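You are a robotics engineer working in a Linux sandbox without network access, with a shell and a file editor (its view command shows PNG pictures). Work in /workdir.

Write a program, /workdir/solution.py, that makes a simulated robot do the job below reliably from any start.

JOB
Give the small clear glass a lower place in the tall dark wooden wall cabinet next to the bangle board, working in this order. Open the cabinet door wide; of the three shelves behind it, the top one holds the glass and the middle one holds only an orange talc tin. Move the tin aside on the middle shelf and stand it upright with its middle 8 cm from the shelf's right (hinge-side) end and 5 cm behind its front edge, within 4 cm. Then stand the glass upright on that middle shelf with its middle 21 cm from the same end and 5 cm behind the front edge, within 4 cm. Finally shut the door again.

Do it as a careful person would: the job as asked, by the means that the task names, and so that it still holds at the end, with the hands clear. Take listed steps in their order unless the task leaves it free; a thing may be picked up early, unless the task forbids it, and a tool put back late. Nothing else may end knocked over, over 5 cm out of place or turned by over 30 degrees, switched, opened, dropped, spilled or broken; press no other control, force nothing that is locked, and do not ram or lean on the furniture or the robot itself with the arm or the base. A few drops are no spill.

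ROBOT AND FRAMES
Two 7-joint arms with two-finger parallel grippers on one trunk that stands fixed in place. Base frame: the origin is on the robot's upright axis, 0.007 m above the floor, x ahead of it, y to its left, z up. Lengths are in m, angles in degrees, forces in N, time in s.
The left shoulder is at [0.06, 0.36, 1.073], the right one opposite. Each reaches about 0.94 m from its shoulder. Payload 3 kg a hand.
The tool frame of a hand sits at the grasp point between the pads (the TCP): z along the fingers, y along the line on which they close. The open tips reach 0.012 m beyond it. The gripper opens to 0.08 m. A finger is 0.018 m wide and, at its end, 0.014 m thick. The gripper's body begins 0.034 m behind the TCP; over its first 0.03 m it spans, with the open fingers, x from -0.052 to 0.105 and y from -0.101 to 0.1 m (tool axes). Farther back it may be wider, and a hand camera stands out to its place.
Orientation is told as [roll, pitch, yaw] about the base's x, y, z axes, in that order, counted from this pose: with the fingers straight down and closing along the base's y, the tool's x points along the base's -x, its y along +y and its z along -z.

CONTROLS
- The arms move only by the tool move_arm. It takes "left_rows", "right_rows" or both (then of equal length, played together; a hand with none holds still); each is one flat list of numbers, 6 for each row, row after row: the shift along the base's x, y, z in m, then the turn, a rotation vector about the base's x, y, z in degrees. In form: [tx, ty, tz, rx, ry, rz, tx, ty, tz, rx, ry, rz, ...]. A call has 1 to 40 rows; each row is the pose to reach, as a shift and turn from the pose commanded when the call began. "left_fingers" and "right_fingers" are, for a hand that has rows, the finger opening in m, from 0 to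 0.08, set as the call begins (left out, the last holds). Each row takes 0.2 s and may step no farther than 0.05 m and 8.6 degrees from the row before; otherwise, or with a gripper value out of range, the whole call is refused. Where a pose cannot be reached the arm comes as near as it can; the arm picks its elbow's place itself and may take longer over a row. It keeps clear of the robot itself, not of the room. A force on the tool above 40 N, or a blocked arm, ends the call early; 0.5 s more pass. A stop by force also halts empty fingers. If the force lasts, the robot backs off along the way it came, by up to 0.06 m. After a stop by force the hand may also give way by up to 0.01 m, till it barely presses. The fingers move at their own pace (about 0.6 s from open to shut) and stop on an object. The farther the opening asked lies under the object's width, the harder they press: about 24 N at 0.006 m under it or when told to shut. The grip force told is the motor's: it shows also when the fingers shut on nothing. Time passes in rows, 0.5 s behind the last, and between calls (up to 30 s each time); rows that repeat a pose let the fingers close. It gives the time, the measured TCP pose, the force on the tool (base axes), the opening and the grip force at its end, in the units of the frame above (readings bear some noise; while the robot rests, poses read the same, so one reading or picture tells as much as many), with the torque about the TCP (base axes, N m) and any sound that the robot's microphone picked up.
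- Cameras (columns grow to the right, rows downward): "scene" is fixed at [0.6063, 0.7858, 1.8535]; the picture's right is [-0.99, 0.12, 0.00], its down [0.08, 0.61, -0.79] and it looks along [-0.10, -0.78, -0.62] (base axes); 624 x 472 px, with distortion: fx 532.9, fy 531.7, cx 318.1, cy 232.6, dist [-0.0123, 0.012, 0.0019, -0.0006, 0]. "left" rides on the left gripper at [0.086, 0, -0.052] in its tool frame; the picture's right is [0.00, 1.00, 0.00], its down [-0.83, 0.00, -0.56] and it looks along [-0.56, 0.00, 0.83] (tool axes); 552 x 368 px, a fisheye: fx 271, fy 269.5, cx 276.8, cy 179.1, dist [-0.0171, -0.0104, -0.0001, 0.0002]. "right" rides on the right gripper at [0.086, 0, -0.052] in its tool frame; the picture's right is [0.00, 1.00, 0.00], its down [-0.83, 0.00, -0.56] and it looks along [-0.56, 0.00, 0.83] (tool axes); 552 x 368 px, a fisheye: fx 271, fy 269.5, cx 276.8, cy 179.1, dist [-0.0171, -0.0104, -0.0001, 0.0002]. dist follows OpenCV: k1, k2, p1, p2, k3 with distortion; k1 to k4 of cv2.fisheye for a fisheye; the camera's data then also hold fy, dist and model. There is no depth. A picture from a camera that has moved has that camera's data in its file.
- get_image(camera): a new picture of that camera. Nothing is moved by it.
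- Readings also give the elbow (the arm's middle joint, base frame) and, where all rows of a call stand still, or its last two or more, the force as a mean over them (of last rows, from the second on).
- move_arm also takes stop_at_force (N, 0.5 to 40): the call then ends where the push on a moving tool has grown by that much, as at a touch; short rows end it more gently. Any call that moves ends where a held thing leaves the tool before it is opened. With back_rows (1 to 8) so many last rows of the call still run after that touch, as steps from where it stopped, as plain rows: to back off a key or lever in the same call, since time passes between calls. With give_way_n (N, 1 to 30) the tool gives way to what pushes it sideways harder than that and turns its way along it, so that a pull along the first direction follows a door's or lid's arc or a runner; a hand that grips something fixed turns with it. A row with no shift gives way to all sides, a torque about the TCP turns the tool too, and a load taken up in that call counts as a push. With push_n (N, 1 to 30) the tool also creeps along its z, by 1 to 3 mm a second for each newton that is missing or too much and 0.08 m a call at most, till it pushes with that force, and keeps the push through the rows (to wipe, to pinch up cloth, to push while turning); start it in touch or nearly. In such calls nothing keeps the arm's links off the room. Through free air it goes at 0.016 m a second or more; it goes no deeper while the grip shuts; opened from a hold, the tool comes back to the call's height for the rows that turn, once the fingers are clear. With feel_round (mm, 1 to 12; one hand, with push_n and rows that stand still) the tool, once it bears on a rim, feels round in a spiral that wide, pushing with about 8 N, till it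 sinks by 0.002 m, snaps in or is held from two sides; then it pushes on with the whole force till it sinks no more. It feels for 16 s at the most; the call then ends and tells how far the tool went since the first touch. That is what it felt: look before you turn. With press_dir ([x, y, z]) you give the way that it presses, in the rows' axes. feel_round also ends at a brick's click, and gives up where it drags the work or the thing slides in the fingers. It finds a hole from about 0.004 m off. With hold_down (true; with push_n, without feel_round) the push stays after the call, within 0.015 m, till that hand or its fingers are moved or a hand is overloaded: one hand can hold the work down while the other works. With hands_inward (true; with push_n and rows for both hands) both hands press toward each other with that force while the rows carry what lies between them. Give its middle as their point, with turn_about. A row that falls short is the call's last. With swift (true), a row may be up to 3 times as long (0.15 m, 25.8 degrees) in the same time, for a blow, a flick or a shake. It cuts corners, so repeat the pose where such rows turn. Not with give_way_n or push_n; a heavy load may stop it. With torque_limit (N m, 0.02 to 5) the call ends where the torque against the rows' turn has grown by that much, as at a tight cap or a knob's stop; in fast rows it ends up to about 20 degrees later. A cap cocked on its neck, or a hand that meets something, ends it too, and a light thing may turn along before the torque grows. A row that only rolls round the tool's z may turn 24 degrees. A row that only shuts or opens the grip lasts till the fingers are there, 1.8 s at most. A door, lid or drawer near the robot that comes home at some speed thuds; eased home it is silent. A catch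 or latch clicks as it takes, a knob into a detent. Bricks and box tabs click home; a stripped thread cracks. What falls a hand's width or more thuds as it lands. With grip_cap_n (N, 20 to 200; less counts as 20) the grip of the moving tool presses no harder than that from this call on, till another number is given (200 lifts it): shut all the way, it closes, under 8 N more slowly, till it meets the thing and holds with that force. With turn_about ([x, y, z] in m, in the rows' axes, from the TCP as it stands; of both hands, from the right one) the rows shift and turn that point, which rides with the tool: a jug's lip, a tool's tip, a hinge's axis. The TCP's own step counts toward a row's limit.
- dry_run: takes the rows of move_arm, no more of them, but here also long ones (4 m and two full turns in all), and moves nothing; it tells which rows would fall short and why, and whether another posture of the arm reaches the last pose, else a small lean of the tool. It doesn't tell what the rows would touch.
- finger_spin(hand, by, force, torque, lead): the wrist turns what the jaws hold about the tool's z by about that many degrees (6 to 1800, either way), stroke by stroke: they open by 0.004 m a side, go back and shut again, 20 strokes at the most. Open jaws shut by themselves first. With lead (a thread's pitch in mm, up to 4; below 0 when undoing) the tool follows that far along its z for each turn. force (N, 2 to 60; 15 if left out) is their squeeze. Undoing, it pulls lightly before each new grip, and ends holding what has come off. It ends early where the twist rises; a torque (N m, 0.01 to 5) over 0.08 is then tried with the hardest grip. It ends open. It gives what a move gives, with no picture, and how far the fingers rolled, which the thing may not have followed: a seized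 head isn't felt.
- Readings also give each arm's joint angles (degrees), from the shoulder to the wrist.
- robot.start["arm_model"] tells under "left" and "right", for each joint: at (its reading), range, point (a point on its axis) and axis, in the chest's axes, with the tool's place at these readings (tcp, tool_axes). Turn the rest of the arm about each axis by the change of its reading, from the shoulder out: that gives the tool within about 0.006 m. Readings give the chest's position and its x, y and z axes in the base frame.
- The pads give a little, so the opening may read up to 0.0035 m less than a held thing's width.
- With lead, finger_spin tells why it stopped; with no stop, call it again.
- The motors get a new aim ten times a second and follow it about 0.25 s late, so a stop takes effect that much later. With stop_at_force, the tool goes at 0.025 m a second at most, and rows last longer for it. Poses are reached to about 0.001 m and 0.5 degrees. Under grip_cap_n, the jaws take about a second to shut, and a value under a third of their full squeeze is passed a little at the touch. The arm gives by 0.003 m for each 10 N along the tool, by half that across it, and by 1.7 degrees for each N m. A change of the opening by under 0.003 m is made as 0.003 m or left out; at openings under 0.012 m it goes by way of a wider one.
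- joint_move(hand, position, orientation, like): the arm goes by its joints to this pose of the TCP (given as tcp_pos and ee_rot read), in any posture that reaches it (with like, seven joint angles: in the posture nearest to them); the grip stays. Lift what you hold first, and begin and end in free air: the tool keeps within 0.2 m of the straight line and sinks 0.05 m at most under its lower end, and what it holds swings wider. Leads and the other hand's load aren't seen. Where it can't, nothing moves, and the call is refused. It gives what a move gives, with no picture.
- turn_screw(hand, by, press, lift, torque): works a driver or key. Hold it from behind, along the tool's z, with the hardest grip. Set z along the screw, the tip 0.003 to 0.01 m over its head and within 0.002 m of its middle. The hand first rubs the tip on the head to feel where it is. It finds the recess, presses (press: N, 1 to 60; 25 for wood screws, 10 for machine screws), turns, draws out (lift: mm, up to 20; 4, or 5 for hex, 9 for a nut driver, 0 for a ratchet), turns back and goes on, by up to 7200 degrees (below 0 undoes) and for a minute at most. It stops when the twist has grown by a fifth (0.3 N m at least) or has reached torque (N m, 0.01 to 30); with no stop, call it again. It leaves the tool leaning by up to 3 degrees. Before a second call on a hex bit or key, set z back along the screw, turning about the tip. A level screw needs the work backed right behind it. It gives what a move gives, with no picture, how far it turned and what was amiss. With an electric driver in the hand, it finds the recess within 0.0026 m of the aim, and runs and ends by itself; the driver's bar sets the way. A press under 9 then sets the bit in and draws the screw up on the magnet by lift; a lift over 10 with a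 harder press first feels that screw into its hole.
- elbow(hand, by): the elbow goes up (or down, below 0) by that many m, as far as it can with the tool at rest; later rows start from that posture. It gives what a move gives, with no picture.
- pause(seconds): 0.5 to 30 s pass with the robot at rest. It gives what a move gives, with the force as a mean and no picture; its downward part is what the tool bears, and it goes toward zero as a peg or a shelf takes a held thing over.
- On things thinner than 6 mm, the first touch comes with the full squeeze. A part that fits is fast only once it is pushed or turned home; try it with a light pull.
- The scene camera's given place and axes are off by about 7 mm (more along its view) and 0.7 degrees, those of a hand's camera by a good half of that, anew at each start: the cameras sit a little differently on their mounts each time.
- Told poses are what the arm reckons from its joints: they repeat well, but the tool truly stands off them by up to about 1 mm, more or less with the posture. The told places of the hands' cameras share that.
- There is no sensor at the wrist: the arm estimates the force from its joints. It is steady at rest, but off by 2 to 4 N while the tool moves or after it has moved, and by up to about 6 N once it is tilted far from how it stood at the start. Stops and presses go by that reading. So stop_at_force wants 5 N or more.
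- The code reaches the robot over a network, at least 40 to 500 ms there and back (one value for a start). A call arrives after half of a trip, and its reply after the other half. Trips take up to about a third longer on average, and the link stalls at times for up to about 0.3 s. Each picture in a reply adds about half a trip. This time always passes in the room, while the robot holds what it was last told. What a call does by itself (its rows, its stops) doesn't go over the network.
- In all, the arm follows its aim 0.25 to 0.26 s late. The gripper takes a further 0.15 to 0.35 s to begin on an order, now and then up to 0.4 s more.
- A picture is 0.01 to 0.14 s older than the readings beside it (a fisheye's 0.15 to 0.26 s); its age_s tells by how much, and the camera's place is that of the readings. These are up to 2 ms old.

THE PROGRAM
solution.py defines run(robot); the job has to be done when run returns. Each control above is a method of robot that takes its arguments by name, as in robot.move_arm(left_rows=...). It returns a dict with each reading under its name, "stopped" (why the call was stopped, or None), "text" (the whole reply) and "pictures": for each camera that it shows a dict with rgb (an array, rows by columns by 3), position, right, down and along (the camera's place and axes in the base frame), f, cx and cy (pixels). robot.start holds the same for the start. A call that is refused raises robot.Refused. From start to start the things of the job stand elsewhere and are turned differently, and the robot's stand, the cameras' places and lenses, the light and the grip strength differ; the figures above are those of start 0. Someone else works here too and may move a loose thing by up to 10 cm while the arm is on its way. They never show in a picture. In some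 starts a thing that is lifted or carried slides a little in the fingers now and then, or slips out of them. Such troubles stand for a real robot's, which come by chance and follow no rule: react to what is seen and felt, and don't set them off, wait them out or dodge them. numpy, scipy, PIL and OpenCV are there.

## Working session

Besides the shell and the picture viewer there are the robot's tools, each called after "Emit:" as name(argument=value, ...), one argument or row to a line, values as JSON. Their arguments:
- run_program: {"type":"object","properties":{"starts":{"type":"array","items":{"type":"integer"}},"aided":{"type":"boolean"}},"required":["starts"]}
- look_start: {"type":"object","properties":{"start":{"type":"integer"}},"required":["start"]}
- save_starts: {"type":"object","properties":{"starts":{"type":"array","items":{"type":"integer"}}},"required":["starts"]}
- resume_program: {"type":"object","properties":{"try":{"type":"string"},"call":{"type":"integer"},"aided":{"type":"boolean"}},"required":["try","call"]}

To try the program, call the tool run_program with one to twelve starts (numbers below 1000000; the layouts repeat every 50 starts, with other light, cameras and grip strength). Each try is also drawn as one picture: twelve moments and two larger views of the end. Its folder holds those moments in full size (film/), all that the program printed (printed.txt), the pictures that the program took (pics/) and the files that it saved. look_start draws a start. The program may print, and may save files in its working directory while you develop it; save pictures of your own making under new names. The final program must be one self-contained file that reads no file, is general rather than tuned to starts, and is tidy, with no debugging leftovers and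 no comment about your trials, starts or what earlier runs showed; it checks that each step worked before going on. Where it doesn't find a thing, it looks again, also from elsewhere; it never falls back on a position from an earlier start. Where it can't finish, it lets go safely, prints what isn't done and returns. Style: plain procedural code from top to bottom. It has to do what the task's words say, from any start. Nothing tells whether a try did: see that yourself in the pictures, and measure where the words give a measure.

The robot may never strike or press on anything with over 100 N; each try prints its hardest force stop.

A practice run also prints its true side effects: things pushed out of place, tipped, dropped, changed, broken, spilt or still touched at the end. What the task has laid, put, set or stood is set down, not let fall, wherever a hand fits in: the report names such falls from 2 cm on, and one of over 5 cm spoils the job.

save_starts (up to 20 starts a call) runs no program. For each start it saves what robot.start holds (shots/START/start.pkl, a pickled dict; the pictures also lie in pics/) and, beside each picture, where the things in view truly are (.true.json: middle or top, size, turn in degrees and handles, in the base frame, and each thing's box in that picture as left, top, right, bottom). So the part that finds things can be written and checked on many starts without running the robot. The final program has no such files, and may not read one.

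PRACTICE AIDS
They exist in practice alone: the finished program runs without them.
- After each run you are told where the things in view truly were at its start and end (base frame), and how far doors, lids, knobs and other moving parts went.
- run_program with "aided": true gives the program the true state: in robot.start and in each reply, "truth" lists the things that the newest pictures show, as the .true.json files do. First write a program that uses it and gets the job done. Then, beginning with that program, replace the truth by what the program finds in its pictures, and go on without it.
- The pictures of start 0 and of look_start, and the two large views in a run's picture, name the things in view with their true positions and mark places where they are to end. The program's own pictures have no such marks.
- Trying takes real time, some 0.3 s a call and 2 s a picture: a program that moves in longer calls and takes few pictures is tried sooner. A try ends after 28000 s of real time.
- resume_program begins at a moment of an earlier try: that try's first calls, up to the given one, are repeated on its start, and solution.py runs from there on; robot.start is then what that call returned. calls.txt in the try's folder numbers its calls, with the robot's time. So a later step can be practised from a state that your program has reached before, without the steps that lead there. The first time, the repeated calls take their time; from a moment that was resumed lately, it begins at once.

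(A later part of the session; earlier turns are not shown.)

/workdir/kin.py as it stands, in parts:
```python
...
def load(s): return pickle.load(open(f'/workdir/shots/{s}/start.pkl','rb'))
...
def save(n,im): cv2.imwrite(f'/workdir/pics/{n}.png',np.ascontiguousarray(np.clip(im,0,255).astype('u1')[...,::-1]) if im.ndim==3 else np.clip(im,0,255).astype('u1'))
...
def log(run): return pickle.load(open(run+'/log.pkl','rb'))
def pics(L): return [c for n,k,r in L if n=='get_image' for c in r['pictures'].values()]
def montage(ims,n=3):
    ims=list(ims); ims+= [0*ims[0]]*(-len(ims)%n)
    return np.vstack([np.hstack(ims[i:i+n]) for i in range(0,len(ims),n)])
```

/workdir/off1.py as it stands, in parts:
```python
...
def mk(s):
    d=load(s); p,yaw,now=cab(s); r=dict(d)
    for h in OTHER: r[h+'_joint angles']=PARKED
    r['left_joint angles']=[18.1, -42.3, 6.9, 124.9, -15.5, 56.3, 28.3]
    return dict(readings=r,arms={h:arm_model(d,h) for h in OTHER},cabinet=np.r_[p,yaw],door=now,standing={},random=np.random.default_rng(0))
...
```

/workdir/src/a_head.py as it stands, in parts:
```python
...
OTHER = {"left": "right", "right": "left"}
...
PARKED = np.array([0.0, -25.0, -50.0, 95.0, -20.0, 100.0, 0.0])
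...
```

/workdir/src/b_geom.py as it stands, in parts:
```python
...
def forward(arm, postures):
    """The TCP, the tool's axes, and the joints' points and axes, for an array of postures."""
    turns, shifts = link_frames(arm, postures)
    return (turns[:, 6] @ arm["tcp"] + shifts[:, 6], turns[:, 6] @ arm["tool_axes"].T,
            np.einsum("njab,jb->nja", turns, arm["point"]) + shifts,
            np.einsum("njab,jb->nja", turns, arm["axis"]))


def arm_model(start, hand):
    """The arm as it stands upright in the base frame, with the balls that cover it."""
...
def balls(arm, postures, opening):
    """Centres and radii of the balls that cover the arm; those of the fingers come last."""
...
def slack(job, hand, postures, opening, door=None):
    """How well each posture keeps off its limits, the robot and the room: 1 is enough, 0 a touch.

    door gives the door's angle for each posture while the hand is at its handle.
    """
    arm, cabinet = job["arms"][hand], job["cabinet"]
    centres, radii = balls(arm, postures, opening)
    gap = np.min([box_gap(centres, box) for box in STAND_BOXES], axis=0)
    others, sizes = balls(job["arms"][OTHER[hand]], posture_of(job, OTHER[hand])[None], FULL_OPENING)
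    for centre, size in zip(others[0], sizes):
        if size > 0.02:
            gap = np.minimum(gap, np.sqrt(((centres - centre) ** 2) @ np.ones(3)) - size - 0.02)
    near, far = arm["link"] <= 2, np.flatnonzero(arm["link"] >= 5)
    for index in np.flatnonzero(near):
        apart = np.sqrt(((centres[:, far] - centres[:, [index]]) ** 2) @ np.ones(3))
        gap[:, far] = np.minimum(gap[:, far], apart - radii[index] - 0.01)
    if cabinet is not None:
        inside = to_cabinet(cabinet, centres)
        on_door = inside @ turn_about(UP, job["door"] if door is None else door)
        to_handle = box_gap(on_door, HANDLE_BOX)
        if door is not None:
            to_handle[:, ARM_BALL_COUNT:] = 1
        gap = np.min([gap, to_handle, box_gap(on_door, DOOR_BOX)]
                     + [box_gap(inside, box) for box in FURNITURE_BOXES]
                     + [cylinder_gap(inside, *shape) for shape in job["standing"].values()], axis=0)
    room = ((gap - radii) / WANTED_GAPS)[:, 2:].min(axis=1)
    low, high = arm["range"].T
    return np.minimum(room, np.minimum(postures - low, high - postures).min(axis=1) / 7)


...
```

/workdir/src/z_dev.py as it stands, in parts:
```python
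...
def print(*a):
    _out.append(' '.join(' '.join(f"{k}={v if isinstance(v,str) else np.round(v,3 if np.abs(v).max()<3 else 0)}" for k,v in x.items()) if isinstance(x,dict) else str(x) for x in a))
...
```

```bash
cd /workdir && cat src/f_aided.py src/z_dev.py kin.py cal.py
```

```text
def true_thing(job, name):
    return [t for t in job["robot"].truth if t["name"] == name]

def true_foot(job, thing):
    t = true_thing(job, {"tin": "talc tin", "glass": "blending glass"}[thing["name"]])[0]
    for k, c in enumerate(true_thing(job, "body spray can")):
        f = to_cabinet(job["cabinet"], np.array(c["centre"])) - 0.085 * UP
        job["standing"]["can%d" % round(f[1] * 10)] = (f, 0.024, 0.17)
    return to_cabinet(job["cabinet"], np.array(t["centre"])) - thing["height"] / 2 * UP

def swing_door(job, target):
    for _ in range(4):
        grip = plan_swing(job, target); hand = grip["hand"]
        if grip["slack"] < 0.3: raise Unfinished("no swing")
        if np.abs(posture_of(job, OTHER[hand]) - PARKED).max() > 8: travel(job, OTHER[hand], PARKED)
        set_fingers(job, hand, HANDLE_OPENING)
        travel(job, hand, grip["posture"])
        print("replay", play(job, hand, posture_of(job, hand)[None], HANDLE_OPENING, *(p[None] for p in swing_path(job["cabinet"], grip))))
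        photo(job, hand)
        places, axes = handle_poses(job["cabinet"], grip, np.array([job["door"]]))
        move_to(job, hand, places[0], axes[0], stop_at_force=8)
        set_fingers(job, hand, 0.0)
        end = max(grip["to"], 2)
        while abs(job["door"] - end) > 0.01:
            nxt = job["door"] + np.clip(end - job["door"], -20, 20)
            stop = follow(job, hand, *handle_poses(job["cabinet"], grip, job["door"] + (nxt - job["door"]) * eased(abs(nxt - job["door"]) / 2.5)))
            job["door"] = nxt
            if stop: raise Unfinished(stop)
        if grip["to"] < 2:
            follow(job, hand, *handle_poses(job["cabinet"], grip, np.arange(1.8, -1.2, -0.2)), stop_at_force=12)
            job["door"] = 0
        set_fingers(job, hand, HANDLE_OPENING)
        place, axes = job["aims"][hand]
        move_to(job, hand, place - HANDLE_STAND_OFF * axes[:, 2], axes)
        photo(job, hand)
        if hand == "right": travel(job, hand, PARKED)
        if abs(job["door"] - target) < 2: return

def move_thing(job, thing):
    cabinet = job["cabinet"]
    for _ in range(3):
        foot = true_foot(job, thing)
        job["standing"].pop(thing["name"], None)
        way = plan_carry(job, thing, foot); print("!carry", foot, way, job["standing"].items())
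        job["standing"][thing["name"]] = (foot, thing["radius"], thing["height"])
        if way["slack"] <= 0: raise Unfinished("no carry")
        travel(job, "left", way["posture"])
        photo(job, "left")
        if np.linalg.norm(true_foot(job, thing) - foot) < 0.004: break
        print("!moved", true_foot(job, thing) - foot)
    job["standing"].pop(thing["name"], None)
    print("replay", play(job, "left", posture_of(job, "left")[None], FULL_OPENING, *(p[None] for p in carry_path(cabinet, thing, foot, way))))
    P = {k: hold_pose(cabinet, thing, way["pitch"], *v) for k, v in carry_stations(thing, foot, way).items()}
    move_to(job, "left", (P["before"][0] + P["at"][0]) / 2, P["at"][1]); photo(job, "left")
    move_to(job, "left", *P["at"], stop_at_force=8); photo(job, "left")
    set_fingers(job, "left", 0.0, grip_cap_n=30)
    move_to(job, "left", *P["lifted"], step=0.006); photo(job, "left")
    for k in ("out", "down", "over"):
        if k in P: move_to(job, "left", *P[k])
    photo(job, "left")
    move_to(job, "left", P["put"][0] - 0.005 * UP, P["put"][1], step=0.002, stop_at_force=5)
    set_fingers(job, "left", FULL_OPENING)
    move_to(job, "left", *P["away"]); photo(job, "left")
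    job["standing"][thing["name"]] = (thing["goal"], thing["radius"], thing["height"])
    print("!placed", true_foot(job, thing) - thing["goal"])

def run(robot):
    job = {"robot": robot, "readings": dict(robot.start), "cabinet": None, "door": 30.0, "standing": {},
           "arms": {hand: arm_model(robot.start, hand) for hand in OTHER}, "random": np.random.default_rng(0)}
    job["aims"] = {hand: pose_of(job, hand) for hand in OTHER}
    D = true_thing(job, "dark cabinet door")[0]
    p = np.array(D['pivot']); h = np.array(D['handles'][0])
    true = np.r_[p, np.degrees(np.arctan2(-(h-p)[0], (h-p)[1])) - D['now'] - 4.6]
    for hand, side in (("left", 1), ("right", -1)):
        place, axes = job["aims"][hand]
        if place[0] > 0.35:
            move_to(job, hand, place + [-0.02, 0.03 * side, 0], axes)
            move_to(job, hand, np.array([0.3, place[1] + 0.03 * side, 1.42]), axes, step=0.04)
    job["cabinet"], fit = rough_cabinet([photo(job, hand) for hand in OTHER], job["random"])
    print("!rough", job["cabinet"] - true, fit)
    job["cabinet"] = true
    travel(job, "right", PARKED)
    look(job, [-0.5, 0.1, 1.42], [0, 0.25, 1.25], 180)
    look(job, [-0.5, 0.42, 1.45], [0, 0.4, 1.3], 240)
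    look(job, [-0.42, 0.72, 1.45], [0, 0.4, 1.35], 110)
    look(job, [-0.45, 0.3, 1.25], [-0.05, 0.35, 1.1], 180)
    job["door"] = D["now"]
    swing_door(job, widest_angle(true))
    look(job, [-0.35, 0.18, 1.5], [0.08, 0.22, 1.2], 60)
    set_fingers(job, "left", FULL_OPENING)
    look(job, [-0.16, 0.15, 1.53], [0.08, 0.2, 1.37], 0, 0.04)
    true_foot(job, GLASS)
    look(job, [-0.16, 0.33, 1.53], [0.08, 0.2, 1.37], 0, 0.04)
    job["standing"]["glass"] = (true_foot(job, GLASS), 0.028, 0.06)
    look(job, [-0.16, 0.17, 1.25], [0.08, 0.22, 0.98], 0, 0.04)
    look(job, [-0.14, 0.33, 1.22], [0.08, 0.22, 0.98], 0, 0.04)
    move_thing(job, TIN)
    look(job, [-0.16, 0.2, 1.53], [0.08, 0.18, 1.35], 0, 0.04)
    try: move_thing(job, GLASS)
    except Unfinished as e: print("!", e)
    swing_door(job, 0.0)
    set_fingers(job, "left", FULL_OPENING)
    look(job, [-0.4, 0.55, 1.35], [0, 0.4, 1.15], 180)


# DEV wrapper
import pickle, time, traceback
np.set_printoptions(suppress=True, linewidth=200, precision=4, legacy="1.25")
_run, _print, _out = run, print, []
def print(*a):
    _out.append(' '.join(' '.join(f"{k}={v if isinstance(v,str) else np.round(v,3 if np.abs(v).max()<3 else 0)}" for k,v in x.items()) if isinstance(x,dict) else str(x) for x in a))
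class Spy:
    def __init__(s, robot):
        s.r = robot; s.start = robot.start; s.Refused = robot.Refused; s.log = [('start', {}, robot.start)]; s.truth = robot.start.get('truth')
    def __getattr__(s, name):
        def f(**k):
            try: r = getattr(s.r, name)(**k)
            except s.r.Refused as e:
                print('   REFUSED', name, e); raise
            s.log.append((name, k, r)); s.truth = r.get('truth')
            h = k.get('hand') or ('right' if 'right_rows' in k else 'left')
            if name in ('move_arm', 'joint_move'):
                extra = [l for l in r['text'].split('\n') if not l.startswith(('left_', 'right_', 'time', 'chest', 'head', 'left joints', 'right joints'))]
                door = [t['now'] for t in r.get('truth', []) if t['name'] == 'dark cabinet door']
                print('  ', len(s.log) - 1, name[:4], h[0], r['time'], r[h+'_tcp_pos'], np.round(r[h+'_joint angles']).astype(int), 'F', r[h+'_force'], 'w', r[h+'_grip_width'], r[h+'_grip_force'], door, [e[:130] for e in extra] or '')
            if name == 'get_image': print('  ', len(s.log) - 1, 'picture', sum(n == 'get_image' for n, _, _ in s.log) - 1, [(t['name'][-5:], t['centre'], t['tilt']) for t in r.get('truth', []) if t['name'] in ('talc tin', 'blending glass')])
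            return r
        return f
def run(robot):
    spy = Spy(robot); t = time.process_time()
    try: _run(spy)
    except Exception: print('!CRASH', traceback.format_exc())
    pickle.dump(spy.log, open('log.pkl', 'wb')); open('dev.txt', 'w').write('\n'.join(_out) + '\n')
    _print('\n'.join(l for l in _out if l.startswith(('!', 'Not done')))); _print('cpu', round(time.process_time() - t))
import numpy as np, pickle
from scipy.spatial.transform import Rotation as Rot
np.set_printoptions(suppress=True,linewidth=200,precision=3)
def load(s): return pickle.load(open(f'/workdir/shots/{s}/start.pkl','rb'))
def rodr(a,t):
    K=np.array([[0,-a[2],a[1]],[a[2],0,-a[0]],[-a[1],a[0],0]]); return np.eye(3)+np.sin(t)*K+(1-np.cos(t))*K@K
def fk(m,q):
    R=np.eye(3); t=np.array([0,0,1.073]); P=[];A=[]
    for i in range(7):
        p=np.array(m['point'][i]); a=np.array(m['axis'][i]); a=a/np.linalg.norm(a)
        P.append(R@p+t); A.append(R@a)
        Ri=rodr(a,np.radians(q[i]-m['at'][i]))
        t=t+R@(p-Ri@p); R=R@Ri
    return R@np.array(m['tcp'])+t, R@np.array(m['tool_axes']).T, np.array(P), np.array(A)
def ik(m,p,R,q,n=60):
    q=np.array(q,float); lo,hi=np.array(m['range']).T
    for _ in range(n):
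        pc,Rc,P,A=fk(m,q)
        e=np.r_[p-pc,0.3*Rot.from_matrix(R@Rc.T).as_rotvec()]
        if np.linalg.norm(e)<3e-4: return q,True
        J=np.vstack([np.cross(A,pc-P).T,0.3*A.T])
        dq=J.T@np.linalg.solve(J@J.T+1e-4*np.eye(6),e)
        dq*=min(1,0.4/np.abs(dq).max())
        q=np.clip(q+np.degrees(dq),lo,hi)
    return q,False
def tool(yaw,pitch,up=True):
    y,p=np.radians([yaw,pitch]); z=np.array([np.cos(y)*np.cos(p),np.sin(y)*np.cos(p),-np.sin(p)])
    Y=np.array([-np.sin(y),np.cos(y),0])*(-1 if up else 1)
    return np.c_[np.cross(Y,z),Y,z]
if __name__=='__main__':
    d=load(0); e=load(12)
    for h in ['left','right']:
        m=d['arm_model'][h]; q=e[h+'_joint angles']; print(q); print(fk(m,q)[:2],e[h+'_tcp_pos'])
        print(fk(m,[0,0,0,0,0,180,0]))
import json
def Rz(a): return rodr(np.array([0,0,1.]),np.radians(a))
def cab(s):
    D=[x for c in ['left','right','scene'] for x in json.load(open(f'/workdir/shots/{s}/pics/000_{c}.true.json'))['things'] if x['name']=='dark cabinet door'][0]
    p=np.array(D['pivot']); h=np.array(D['handles'][0])
    return p,np.degrees(np.arctan2(-(h-p)[0],(h-p)[1]))-D['now']-4.6,D['now']
def margin(m,q):
    lo,hi=np.array(m['range']).T; return np.minimum(q-lo,hi-q).min()
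import cv2
def project(c,P):
    d=np.asarray(P)-c['position']; x=d@c['right']; y=d@c['down']; z=d@c['along']; k=c['dist']
    if c['model']=='fisheye':
        r=np.hypot(x,y)+1e-9; t=np.arctan2(r,z); t2=t*t; td=t*(1+t2*(k[0]+t2*(k[1]+t2*(k[2]+t2*k[3]))))
        u,v=td*x/r,td*y/r; ok=t<1.0
    else:
        ok=z>0.05; z=np.maximum(z,0.05); x=x/z;y=y/z; r2=x*x+y*y; g=1+r2*(k[0]+r2*(k[1]+r2*k[4])); ok&=r2<1.5
        u=x*g+2*k[2]*x*y+k[3]*(r2+2*x*x); v=y*g+k[2]*(r2+2*y*y)+2*k[3]*x*y
    u=c['f']*u+c['cx']; v=c['fy']*v+c['cy']; H,W=c['rgb'].shape[:2]
    return u,v,ok&(u>0)&(u<W-1)&(v>0)&(v<H-1)
def sample(c,P):
    u,v,ok=project(c,P); return cv2.remap(c['rgb'],u.astype('f4'),v.astype('f4'),cv2.INTER_CUBIC),ok
def save(n,im): cv2.imwrite(f'/workdir/pics/{n}.png',np.ascontiguousarray(np.clip(im,0,255).astype('u1')[...,::-1]) if im.ndim==3 else np.clip(im,0,255).astype('u1'))
def ticks(im,A,B,step=0.1):
    im=np.ascontiguousarray(np.clip(np.nan_to_num(im),0,255).astype('u1'))
    for t in np.arange(-3,3,step):
        if A.min()<t<A.max():
            i=int(np.abs(A-t).argmin()); cv2.line(im,(i,0),(i,12),(0,255,0)); im[::12,i]=(0,255,0); cv2.putText(im,'%.2f'%t,(i+2,22),0,.35,(0,255,0))
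        if B.min()<t<B.max():
            i=int(np.abs(B-t).argmin()); cv2.line(im,(0,i),(12,i),(0,255,0)); im[i,::12]=(0,255,0); cv2.putText(im,'%.2f'%t,(12,i-2),0,.35,(0,255,0))
    return im
def log(run): return pickle.load(open(run+'/log.pkl','rb'))
def pics(L): return [c for n,k,r in L if n=='get_image' for c in r['pictures'].values()]
def montage(ims,n=3):
    ims=list(ims); ims+= [0*ims[0]]*(-len(ims)%n)
    return np.vstack([np.hstack(ims[i:i+n]) for i in range(0,len(ims),n)])
from kin import *
from scipy.optimize import least_squares
import itertools
def axes(c): return np.c_[c['right'],c['down'],c['along']]
def corrected(c,m):
    A=axes(c); B=A@Rot.from_rotvec(m[3:]).as_matrix()
    return dict(c,position=c['position']+A@m[:3],right=B[:,0],down=B[:,1],along=B[:,2])
def free(c,P):
    u,v,ok=project(c,P); du=np.abs(u-c['cx']); dv=v-c['cy']
    return ok&~((dv>55)&(du>75))&(dv<150)
def texture(c,P):
    im,_=sample(c,P); g=np.log(im.mean(2).astype('f4')+20); g=cv2.GaussianBlur(g,(0,0),1)-cv2.GaussianBlur(g,(0,0),5)
    g/=np.sqrt(cv2.GaussianBlur(g*g,(0,0),8))+.02
    return np.clip(128+45*g,0,255).astype('u1'),cv2.erode(free(c,P).astype('u1'),np.ones((25,25),'u1'))
def calibrate(C,p,yaw,verbose=True):
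    st=.002; W=lambda uv: np.stack([0*uv[...,0]-.005,uv[...,0]*st+0.0,uv[...,1]*st+.75],-1)@Rz(yaw).T+p
    P=W(np.dstack(np.meshgrid(np.arange(450.),np.arange(470.)))); m=np.zeros(6)
    for it in range(2):
        K=[corrected(c,m) for c in C]; T=[texture(c,P) for c in K]; M=[]
        for i,j in itertools.combinations(range(len(C)),2):
            if np.linalg.norm(C[i]['position']-C[j]['position'])<.05: continue
            a=cv2.goodFeaturesToTrack(T[i][0],150,.1,8,mask=T[i][1]&T[j][1],blockSize=9)
            if a is None: continue
            b,ok,err=cv2.calcOpticalFlowPyrLK(T[i][0],T[j][0],a,None,winSize=(17,17),maxLevel=2)
            ok=(ok[:,0]>0)&(err[:,0]<14)
            if ok.sum(): 
                ra=(W(a[ok,0])-K[i]['position'])@axes(K[i]); rb=(W(b[ok,0])-K[j]['position'])@axes(K[j]); M.append((i,j,ra,rb))
        def res(m):
            K=[corrected(c,m) for c in C]; o=[]
            for i,j,ra,rb in M:
                n=np.cross(ra@axes(K[i]).T,rb@axes(K[j]).T); o.append(n@(K[i]['position']-K[j]['position'])/np.linalg.norm(n,axis=1)/.001)
            return np.concatenate(o+[m/[.004,.004,.004,.007,.007,.007]])
        r0=res(np.zeros(6)); m=least_squares(res,m,loss='soft_l1',x_scale=.005).x
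    if verbose: print(len(r0),'med',np.median(np.abs(r0)).round(2),np.median(np.abs(res(m))).round(2),m[:3]*1000,np.degrees(m[3:]))
    return m
if __name__=='__main__':
    C=pics(log('runs/004_start6')); p,yaw,_=cab(6)
    for idx in [[3,4,5,6],[3,4,5,6,7],[6,7,8,9,10,11],[3,5,6,14],[4,7,10,14],range(3,15)]:
        m=calibrate([C[i] for i in idx],p,yaw)
    K=[corrected(c,m) for c in C]; pickle.dump(K,open('K6.pkl','wb'))
```

```bash
cd /workdir && cat off1.py && tail -32 runs/009_start0/dev.txt | cut -c1-330 && cat > /tmp/a.py <<'E'
import sys; sys.path.insert(0,'/workdir')
from kin import *
exec(''.join(open(f'/workdir/src/{n}.py').read() for n in ['a_head','b_geom','c_plan']))
d=load(0); A={h:arm_model(d,h) for h in OTHER}
o,s=balls(A['right'],PARKED[None],0.08)
print(forward(A['right'],PARKED[None])[2])
for q in [[-82,-57,135,47,-19,124,-66],[-80,-50,139,57,-27,110,-66],[-75,-52,128,64,-16,115,-64]]:
    q=np.array([q],float); t,R,P,_=forward(A['left'],q); print(t,P[0][[0,3,4,6]])
    c,r=balls(A['left'],q,0.012); g=np.linalg.norm(c[0][:,None]-o[0],axis=2)-r[:,None]-s
    for k in np.argsort(g.ravel())[:4]: print(np.unravel_index(k,g.shape),g.ravel()[k])
E
python3 /tmp/a.py
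```

```text
import sys,time
from kin import load,cab
exec(''.join(open('src/'+f).read() for f in ['a_head.py','b_geom.py','c_plan.py']).replace('print("swing", plans[-1])','print("  swing",fmt(plans[-1]))'))
np.set_printoptions(suppress=True,linewidth=200,precision=3)
def fmt(p): return ' '.join(f"{k}={v if isinstance(v,str) else np.round(v,2 if np.abs(v).max()<3 else 0)}" for k,v in p.items() if k!='merit')
def mk(s):
    d=load(s); p,yaw,now=cab(s); r=dict(d)
    for h in OTHER: r[h+'_joint angles']=PARKED
    r['left_joint angles']=[18.1, -42.3, 6.9, 124.9, -15.5, 56.3, 28.3]
    return dict(readings=r,arms={h:arm_model(d,h) for h in OTHER},cabinet=np.r_[p,yaw],door=now,standing={},random=np.random.default_rng(0))
if __name__=='__main__':
  for s in map(int,sys.argv[1:]):
    job=mk(s); t=time.time(); tg=widest_angle(job['cabinet']); print('START',s,job['cabinet'],tg)
    for k in range(3):
        g=plan_swing(job,tg); job['door']=g['to']
        if abs(job['door']-tg)<.1: break
    job['door']=tg
    print('  tin',fmt(plan_carry(job,TIN,np.array([.09,.22,.95]))))
    job['standing']['tin']=(TIN['goal'],.0215,.125)
    print('  glass',fmt(plan_carry(job,GLASS,np.array([.07,.138,1.32]))),round(time.time()-t))
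   116 picture 25 [('c tin', [0.825, -0.038, 1.006], 0), ('glass', [0.832, 0.092, 0.973], 0)]
!placed [-0.0006 -0.0003  0.    ]
swing from=95.0 to=0.0 flip=0.182 pitch=30.0 skew0=-36.0 skew1=-31.0 skew2=20.0 hand=left posture=[-82. -45. 148.  60. -29. 115. -62.] slack=2.061 merit=20.0
   117 move l 189.7 [0.7198, 0.0957, 0.9992] [ -37   46   68  116 -142   52  -63] F [-0.8, -3.4, -0.8] w 0.0364 0.0 [95.0] 
   118 join l 196.4 [0.698, 0.0102, 1.2117] [ -41   44   90  104 -109   47  -51] F [-1.4, -3.1, -1.1] w 0.0364 0.2 [95.0] 
   119 join l 198.2 [0.6005, -0.0221, 1.4543] [-48  42 112  94 -74  42 -41] F [-1.3, -1.7, -2.8] w 0.0364 0.0 [95.0] 
   120 join l 200.5 [0.4388, 0.04, 1.6919] [-49  48 137  82 -48  44 -29] F [-1.1, -2.5, -2.1] w 0.0364 0.0 [95.0] 
   121 join l 202.6 [0.1554, -0.1513, 1.6919] [-34  30 139  86 -72  32 -50] F [-2.6, -1.2, -1.5] w 0.0364 0.1 [95.0] 
   122 join l 204.9 [0.2427, -0.2443, 1.5726] [-46   2 130  76 -63  55 -56] F [-1.4, -2.2, -1.3] w 0.0364 0.0 [95.0] 
   123 join l 206.5 [0.3752, -0.2547, 1.4165] [-64 -27 125  67 -51  75 -61] F [-0.4, -4.1, 0.8] w 0.0364 0.0 [95.0] 
   124 join l 208.1 [0.4963, -0.1837, 1.2364] [-85 -53 128  56 -46  99 -66] F [1.2, -4.1, 1.5] w 0.0364 0.1 [95.0] 
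   125 join l 209.2 [0.4399, -0.2571, 1.148] [-88 -60 139  45 -42 102 -70] F [0.4, -3.5, 1.5] w 0.0364 0.1 [95.0] 
   REFUSED joint_move it found no way there; nothing moved
   REFUSED joint_move it found no way there; nothing moved
   126 join l 210.4 [0.3904, -0.2306, 1.1354] [-83 -54 138  53 -31 107 -67] F [0.1, -3.1, 2.0] w 0.0364 0.1 [95.0] 
   REFUSED joint_move it found no way there; nothing moved
   127 join l 211.3 [0.3609, -0.2178, 1.1282] [-80 -50 139  57 -27 110 -66] F [0.0, -3.4, 0.7] w 0.0364 0.1 [95.0] 
   REFUSED joint_move it found no way there; nothing moved
!CRASH Traceback (most recent call last):
  File "solution.py", line 704, in run
    try: _run(spy)
         ~~~~^^^^^
  File "solution.py", line 674, in run
    swing_door(job, 0.0)
    ~~~~~~~~~~^^^^^^^^^^
  File "solution.py", line 590, in swing_door
    travel(job, hand, grip["posture"])
    ~~~~~~^^^^^^^^^^^^^^^^^^^^^^^^^^^^
  File "solution.py", line 554, in travel
    raise Unfinished(f"the {hand} arm refuses its way")
<run_path>.Unfinished: the left arm refuses its way

[[[ 0.06  -0.36   1.073]
  [ 0.06  -0.36   1.073]
  [-0.073 -0.36   1.359]
  [-0.025 -0.423  1.382]
  [ 0.181 -0.722  1.532]
  [ 0.181 -0.722  1.532]
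  [ 0.236 -0.793  1.426]]]
[[ 0.331 -0.199  1.116]] [[ 0.06   0.36   1.073]
 [ 0.077  0.058  1.196]
 [ 0.184 -0.317  1.239]
 [ 0.292 -0.28   1.16 ]]
(np.int64(20), np.int64(6)) 0.07688855590985058
(np.int64(20), np.int64(7)) 0.08543013904834307
(np.int64(40), np.int64(5)) 0.09898010591172549
(np.int64(26), np.int64(5)) 0.10435604675906268
[[ 0.355 -0.221  1.126]] [[ 0.06   0.36   1.073]
 [ 0.064  0.073  1.228]
 [ 0.183 -0.301  1.247]
 [ 0.299 -0.29   1.171]]
(np.int64(20), np.int64(6)) 0.08188923632454156
(np.int64(20), np.int64(7)) 0.09065613681680632
(np.int64(20), np.int64(5)) 0.10950438613920141
(np.int64(21), np.int64(6)) 0.11138928614884236
[[ 0.349 -0.169  1.101]] [[ 0.06   0.36   1.073]
 [ 0.05   0.073  1.228]
 [ 0.206 -0.288  1.227]
 [ 0.311 -0.25   1.145]]
(np.int64(20), np.int64(6)) 0.09249672174017573
(np.int64(20), np.int64(5)) 0.10772817660003714
(np.int64(20), np.int64(7)) 0.11171652081002834
(np.int64(20), np.int64(4)) 0.11760355121340163
```

```bash
cd /workdir && python3 -c "
from kin import *
C=pics(log('runs/009_start0'))
save('m1',montage([c['rgb'] for c in C[:12]]))
save('m2',montage([C[i]['rgb'] for i in [12,13,14,15,16,18,20,21,22,23,24,25]]))
"
```

```text
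(no output)
```

View /workdir/pics/m1.png

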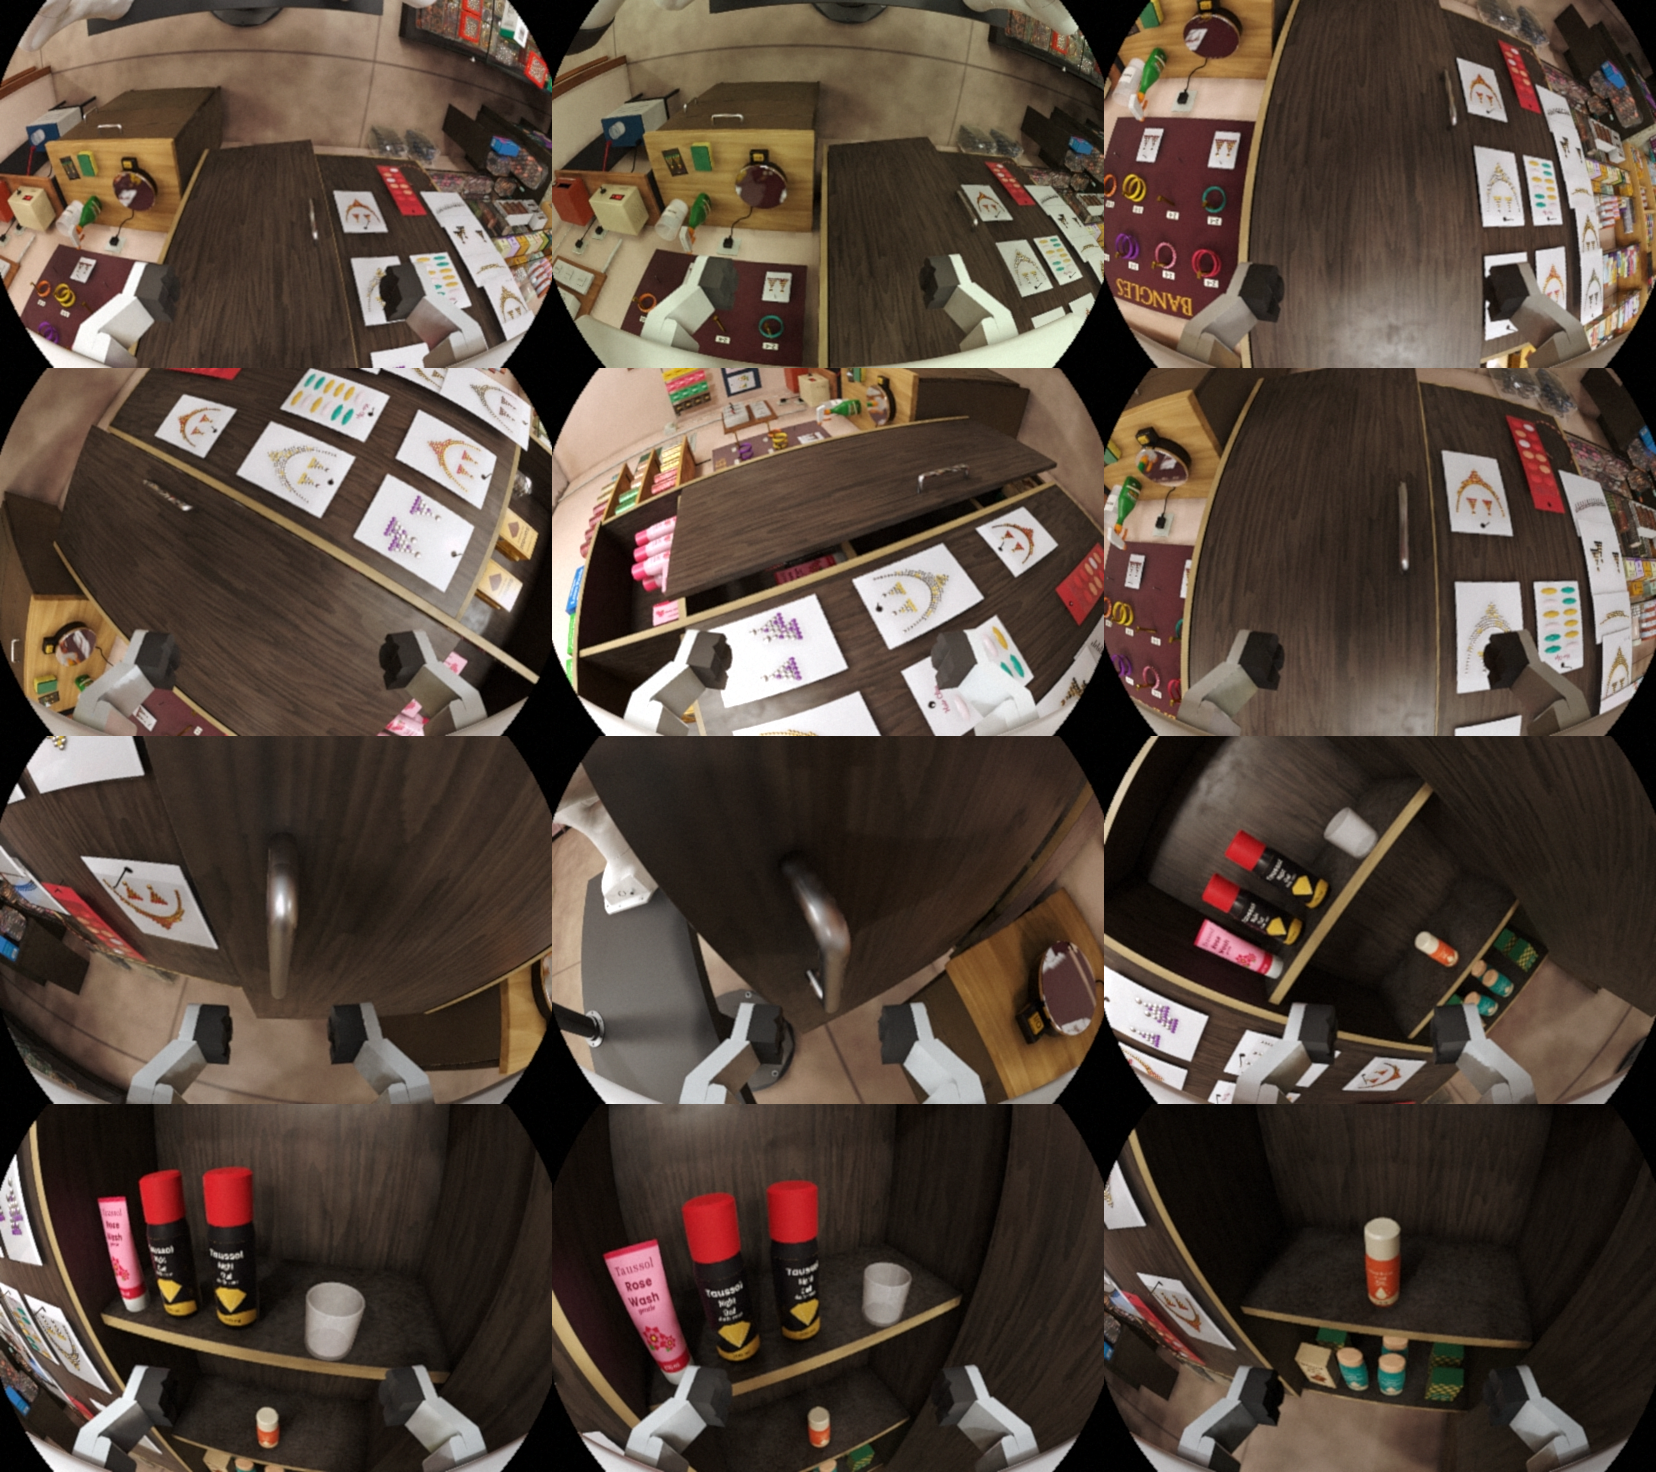

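View /workdir/pics/m2.png

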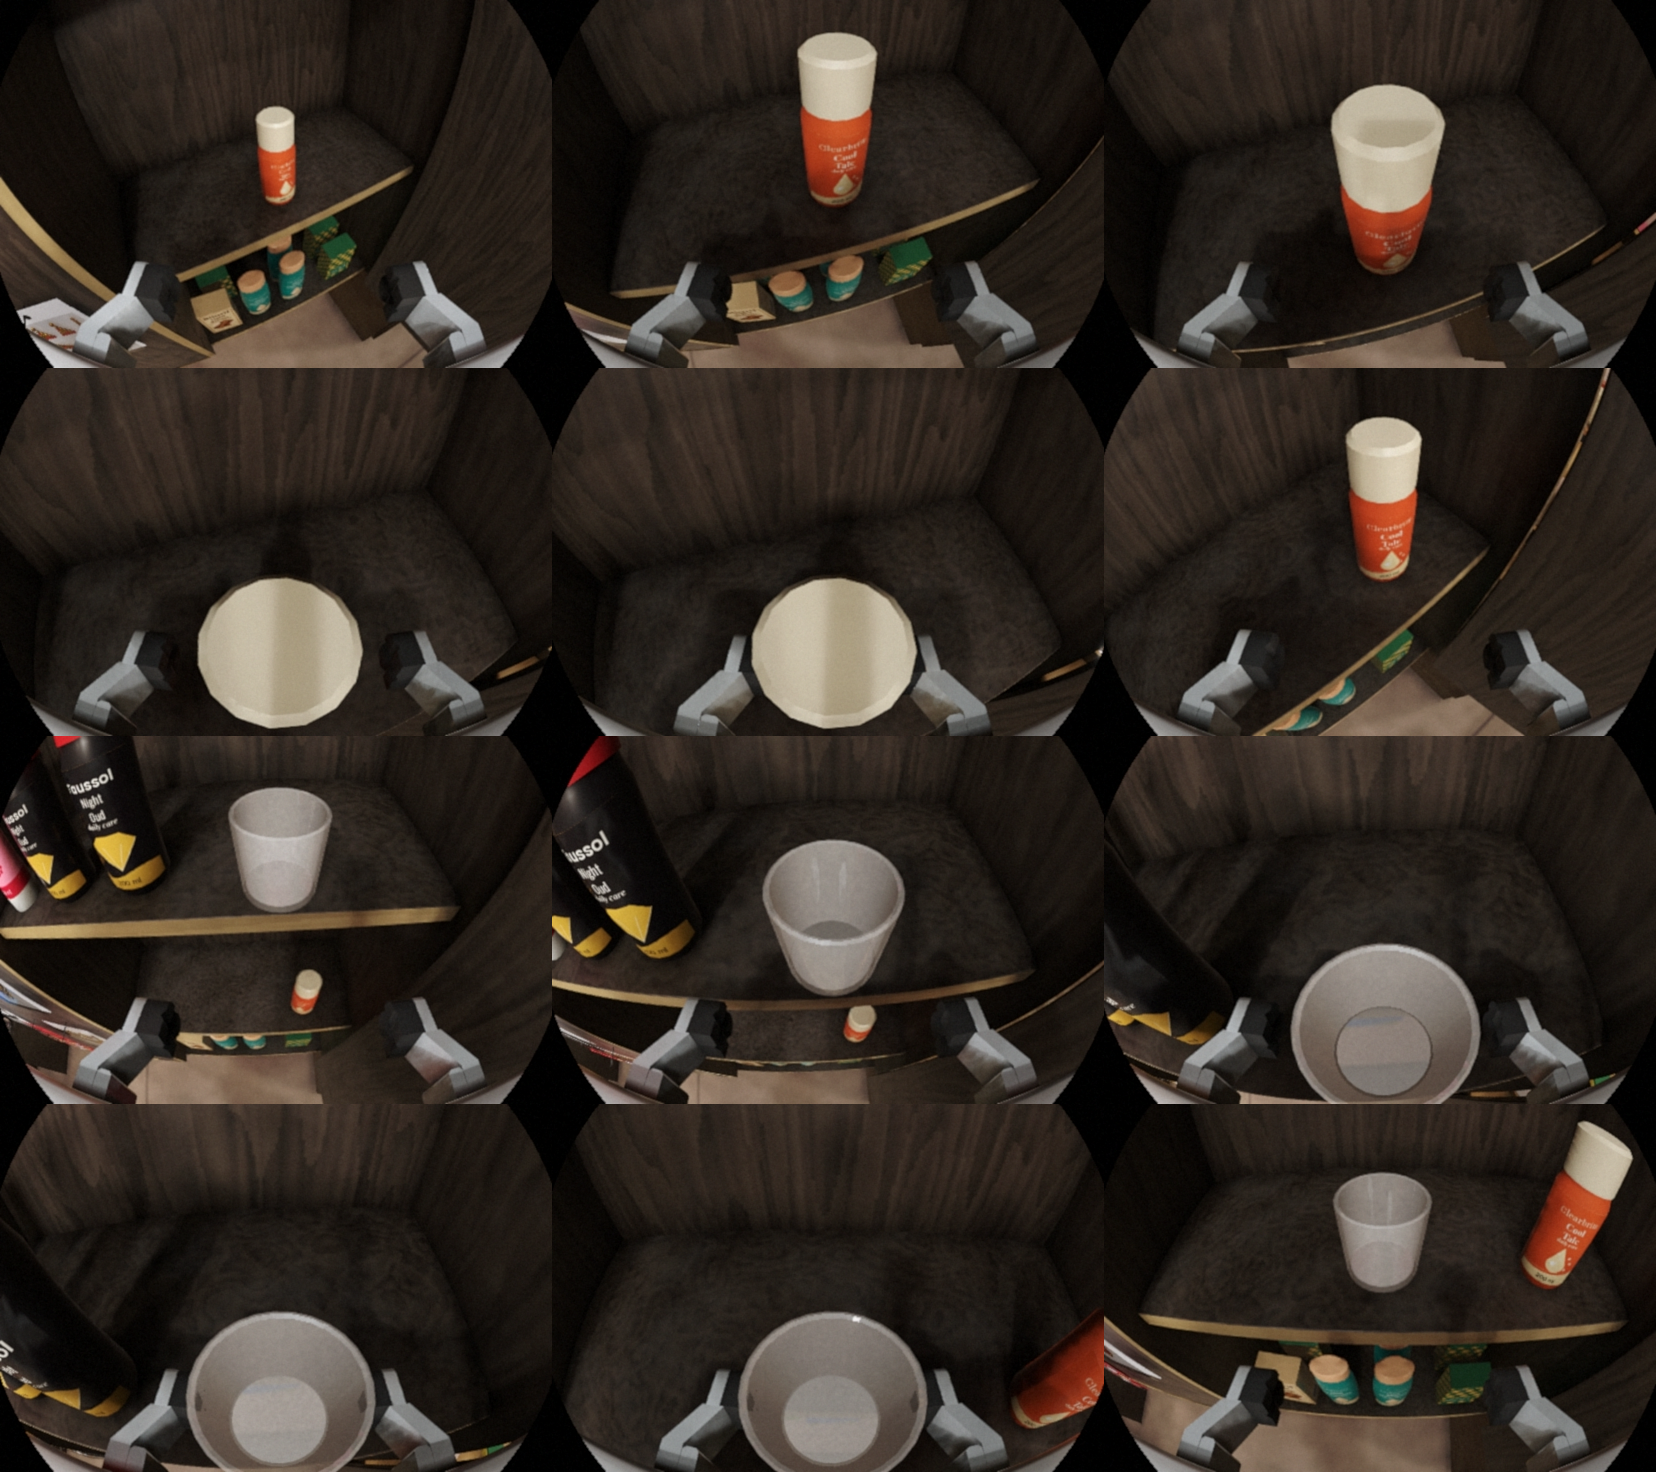

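```bash
cd /workdir && sed -i 's/ - size - 0.02)/ - size - 0.07)/' src/b_geom.py && cat > /tmp/a.py <<'E'
import sys; sys.path.insert(0,'/workdir')
import os; os.chdir('/workdir')
from off1 import *
job=mk(0)
for P in [[0,-25,-50,95,-20,100,0],[0,-50,-50,95,-20,100,0],[0,-55,-35,80,-20,100,0],[0,-55,-25,80,-10,100,0],[0,-55,0,80,0,100,0]]:
  for h in OTHER:
    P=np.array(P,float); job['readings'][OTHER[h]+'_joint angles']=P
    t,R,Q,_=forward(job['arms'][h],P[None]); print(P,h,t,Q[0][[3,4]].ravel(),slack(job,h,P[None],.08))
print(job['arms']['left']['range'])
E
python3 /tmp/a.py
```

```text
[  0. -25. -50.  95. -20. 100.   0.] left [[0.237 0.795 1.326]] [-0.025  0.423  1.382  0.181  0.722  1.532] [3.163]
[  0. -25. -50.  95. -20. 100.   0.] right [[ 0.237 -0.795  1.327]] [-0.025 -0.423  1.382  0.181 -0.722  1.532] [3.173]
[  0. -50. -50.  95. -20. 100.   0.] left [[0.113 0.795 1.377]] [-0.148  0.423  1.317 -0.024  0.722  1.54 ] [3.163]
[  0. -50. -50.  95. -20. 100.   0.] right [[ 0.113 -0.795  1.377]] [-0.148 -0.423  1.317 -0.024 -0.722  1.54 ] [3.173]
[  0. -55. -35.  80. -20. 100.   0.] left [[0.064 0.727 1.55 ]] [-0.16   0.407  1.31  -0.11   0.616  1.639] [4.923]
[  0. -55. -35.  80. -20. 100.   0.] right [[ 0.064 -0.726  1.55 ]] [-0.16  -0.407  1.31  -0.11  -0.616  1.639] [4.931]
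[  0. -55. -25.  80. -10. 100.   0.] left [[0.115 0.62  1.605]] [-0.156  0.395  1.315 -0.088  0.549  1.67 ] [4.923]
[  0. -55. -25.  80. -10. 100.   0.] right [[ 0.115 -0.62   1.605]] [-0.156 -0.395  1.316 -0.088 -0.548  1.67 ] [4.931]
[  0. -55.   0.  80.   0. 100.   0.] left [[0.156 0.36  1.658]] [-0.151  0.36   1.322 -0.064  0.36   1.705] [4.923]
[  0. -55.   0.  80.   0. 100.   0.] right [[ 0.156 -0.36   1.658]] [-0.151 -0.36   1.322 -0.064 -0.36   1.705] [4.931]
[[-164.  164.]
 [ -99.   99.]
 [-164.  164.]
 [   6.  174.]
 [-164.  164.]
 [ -33.  179.]
 [-209.  119.]]
```

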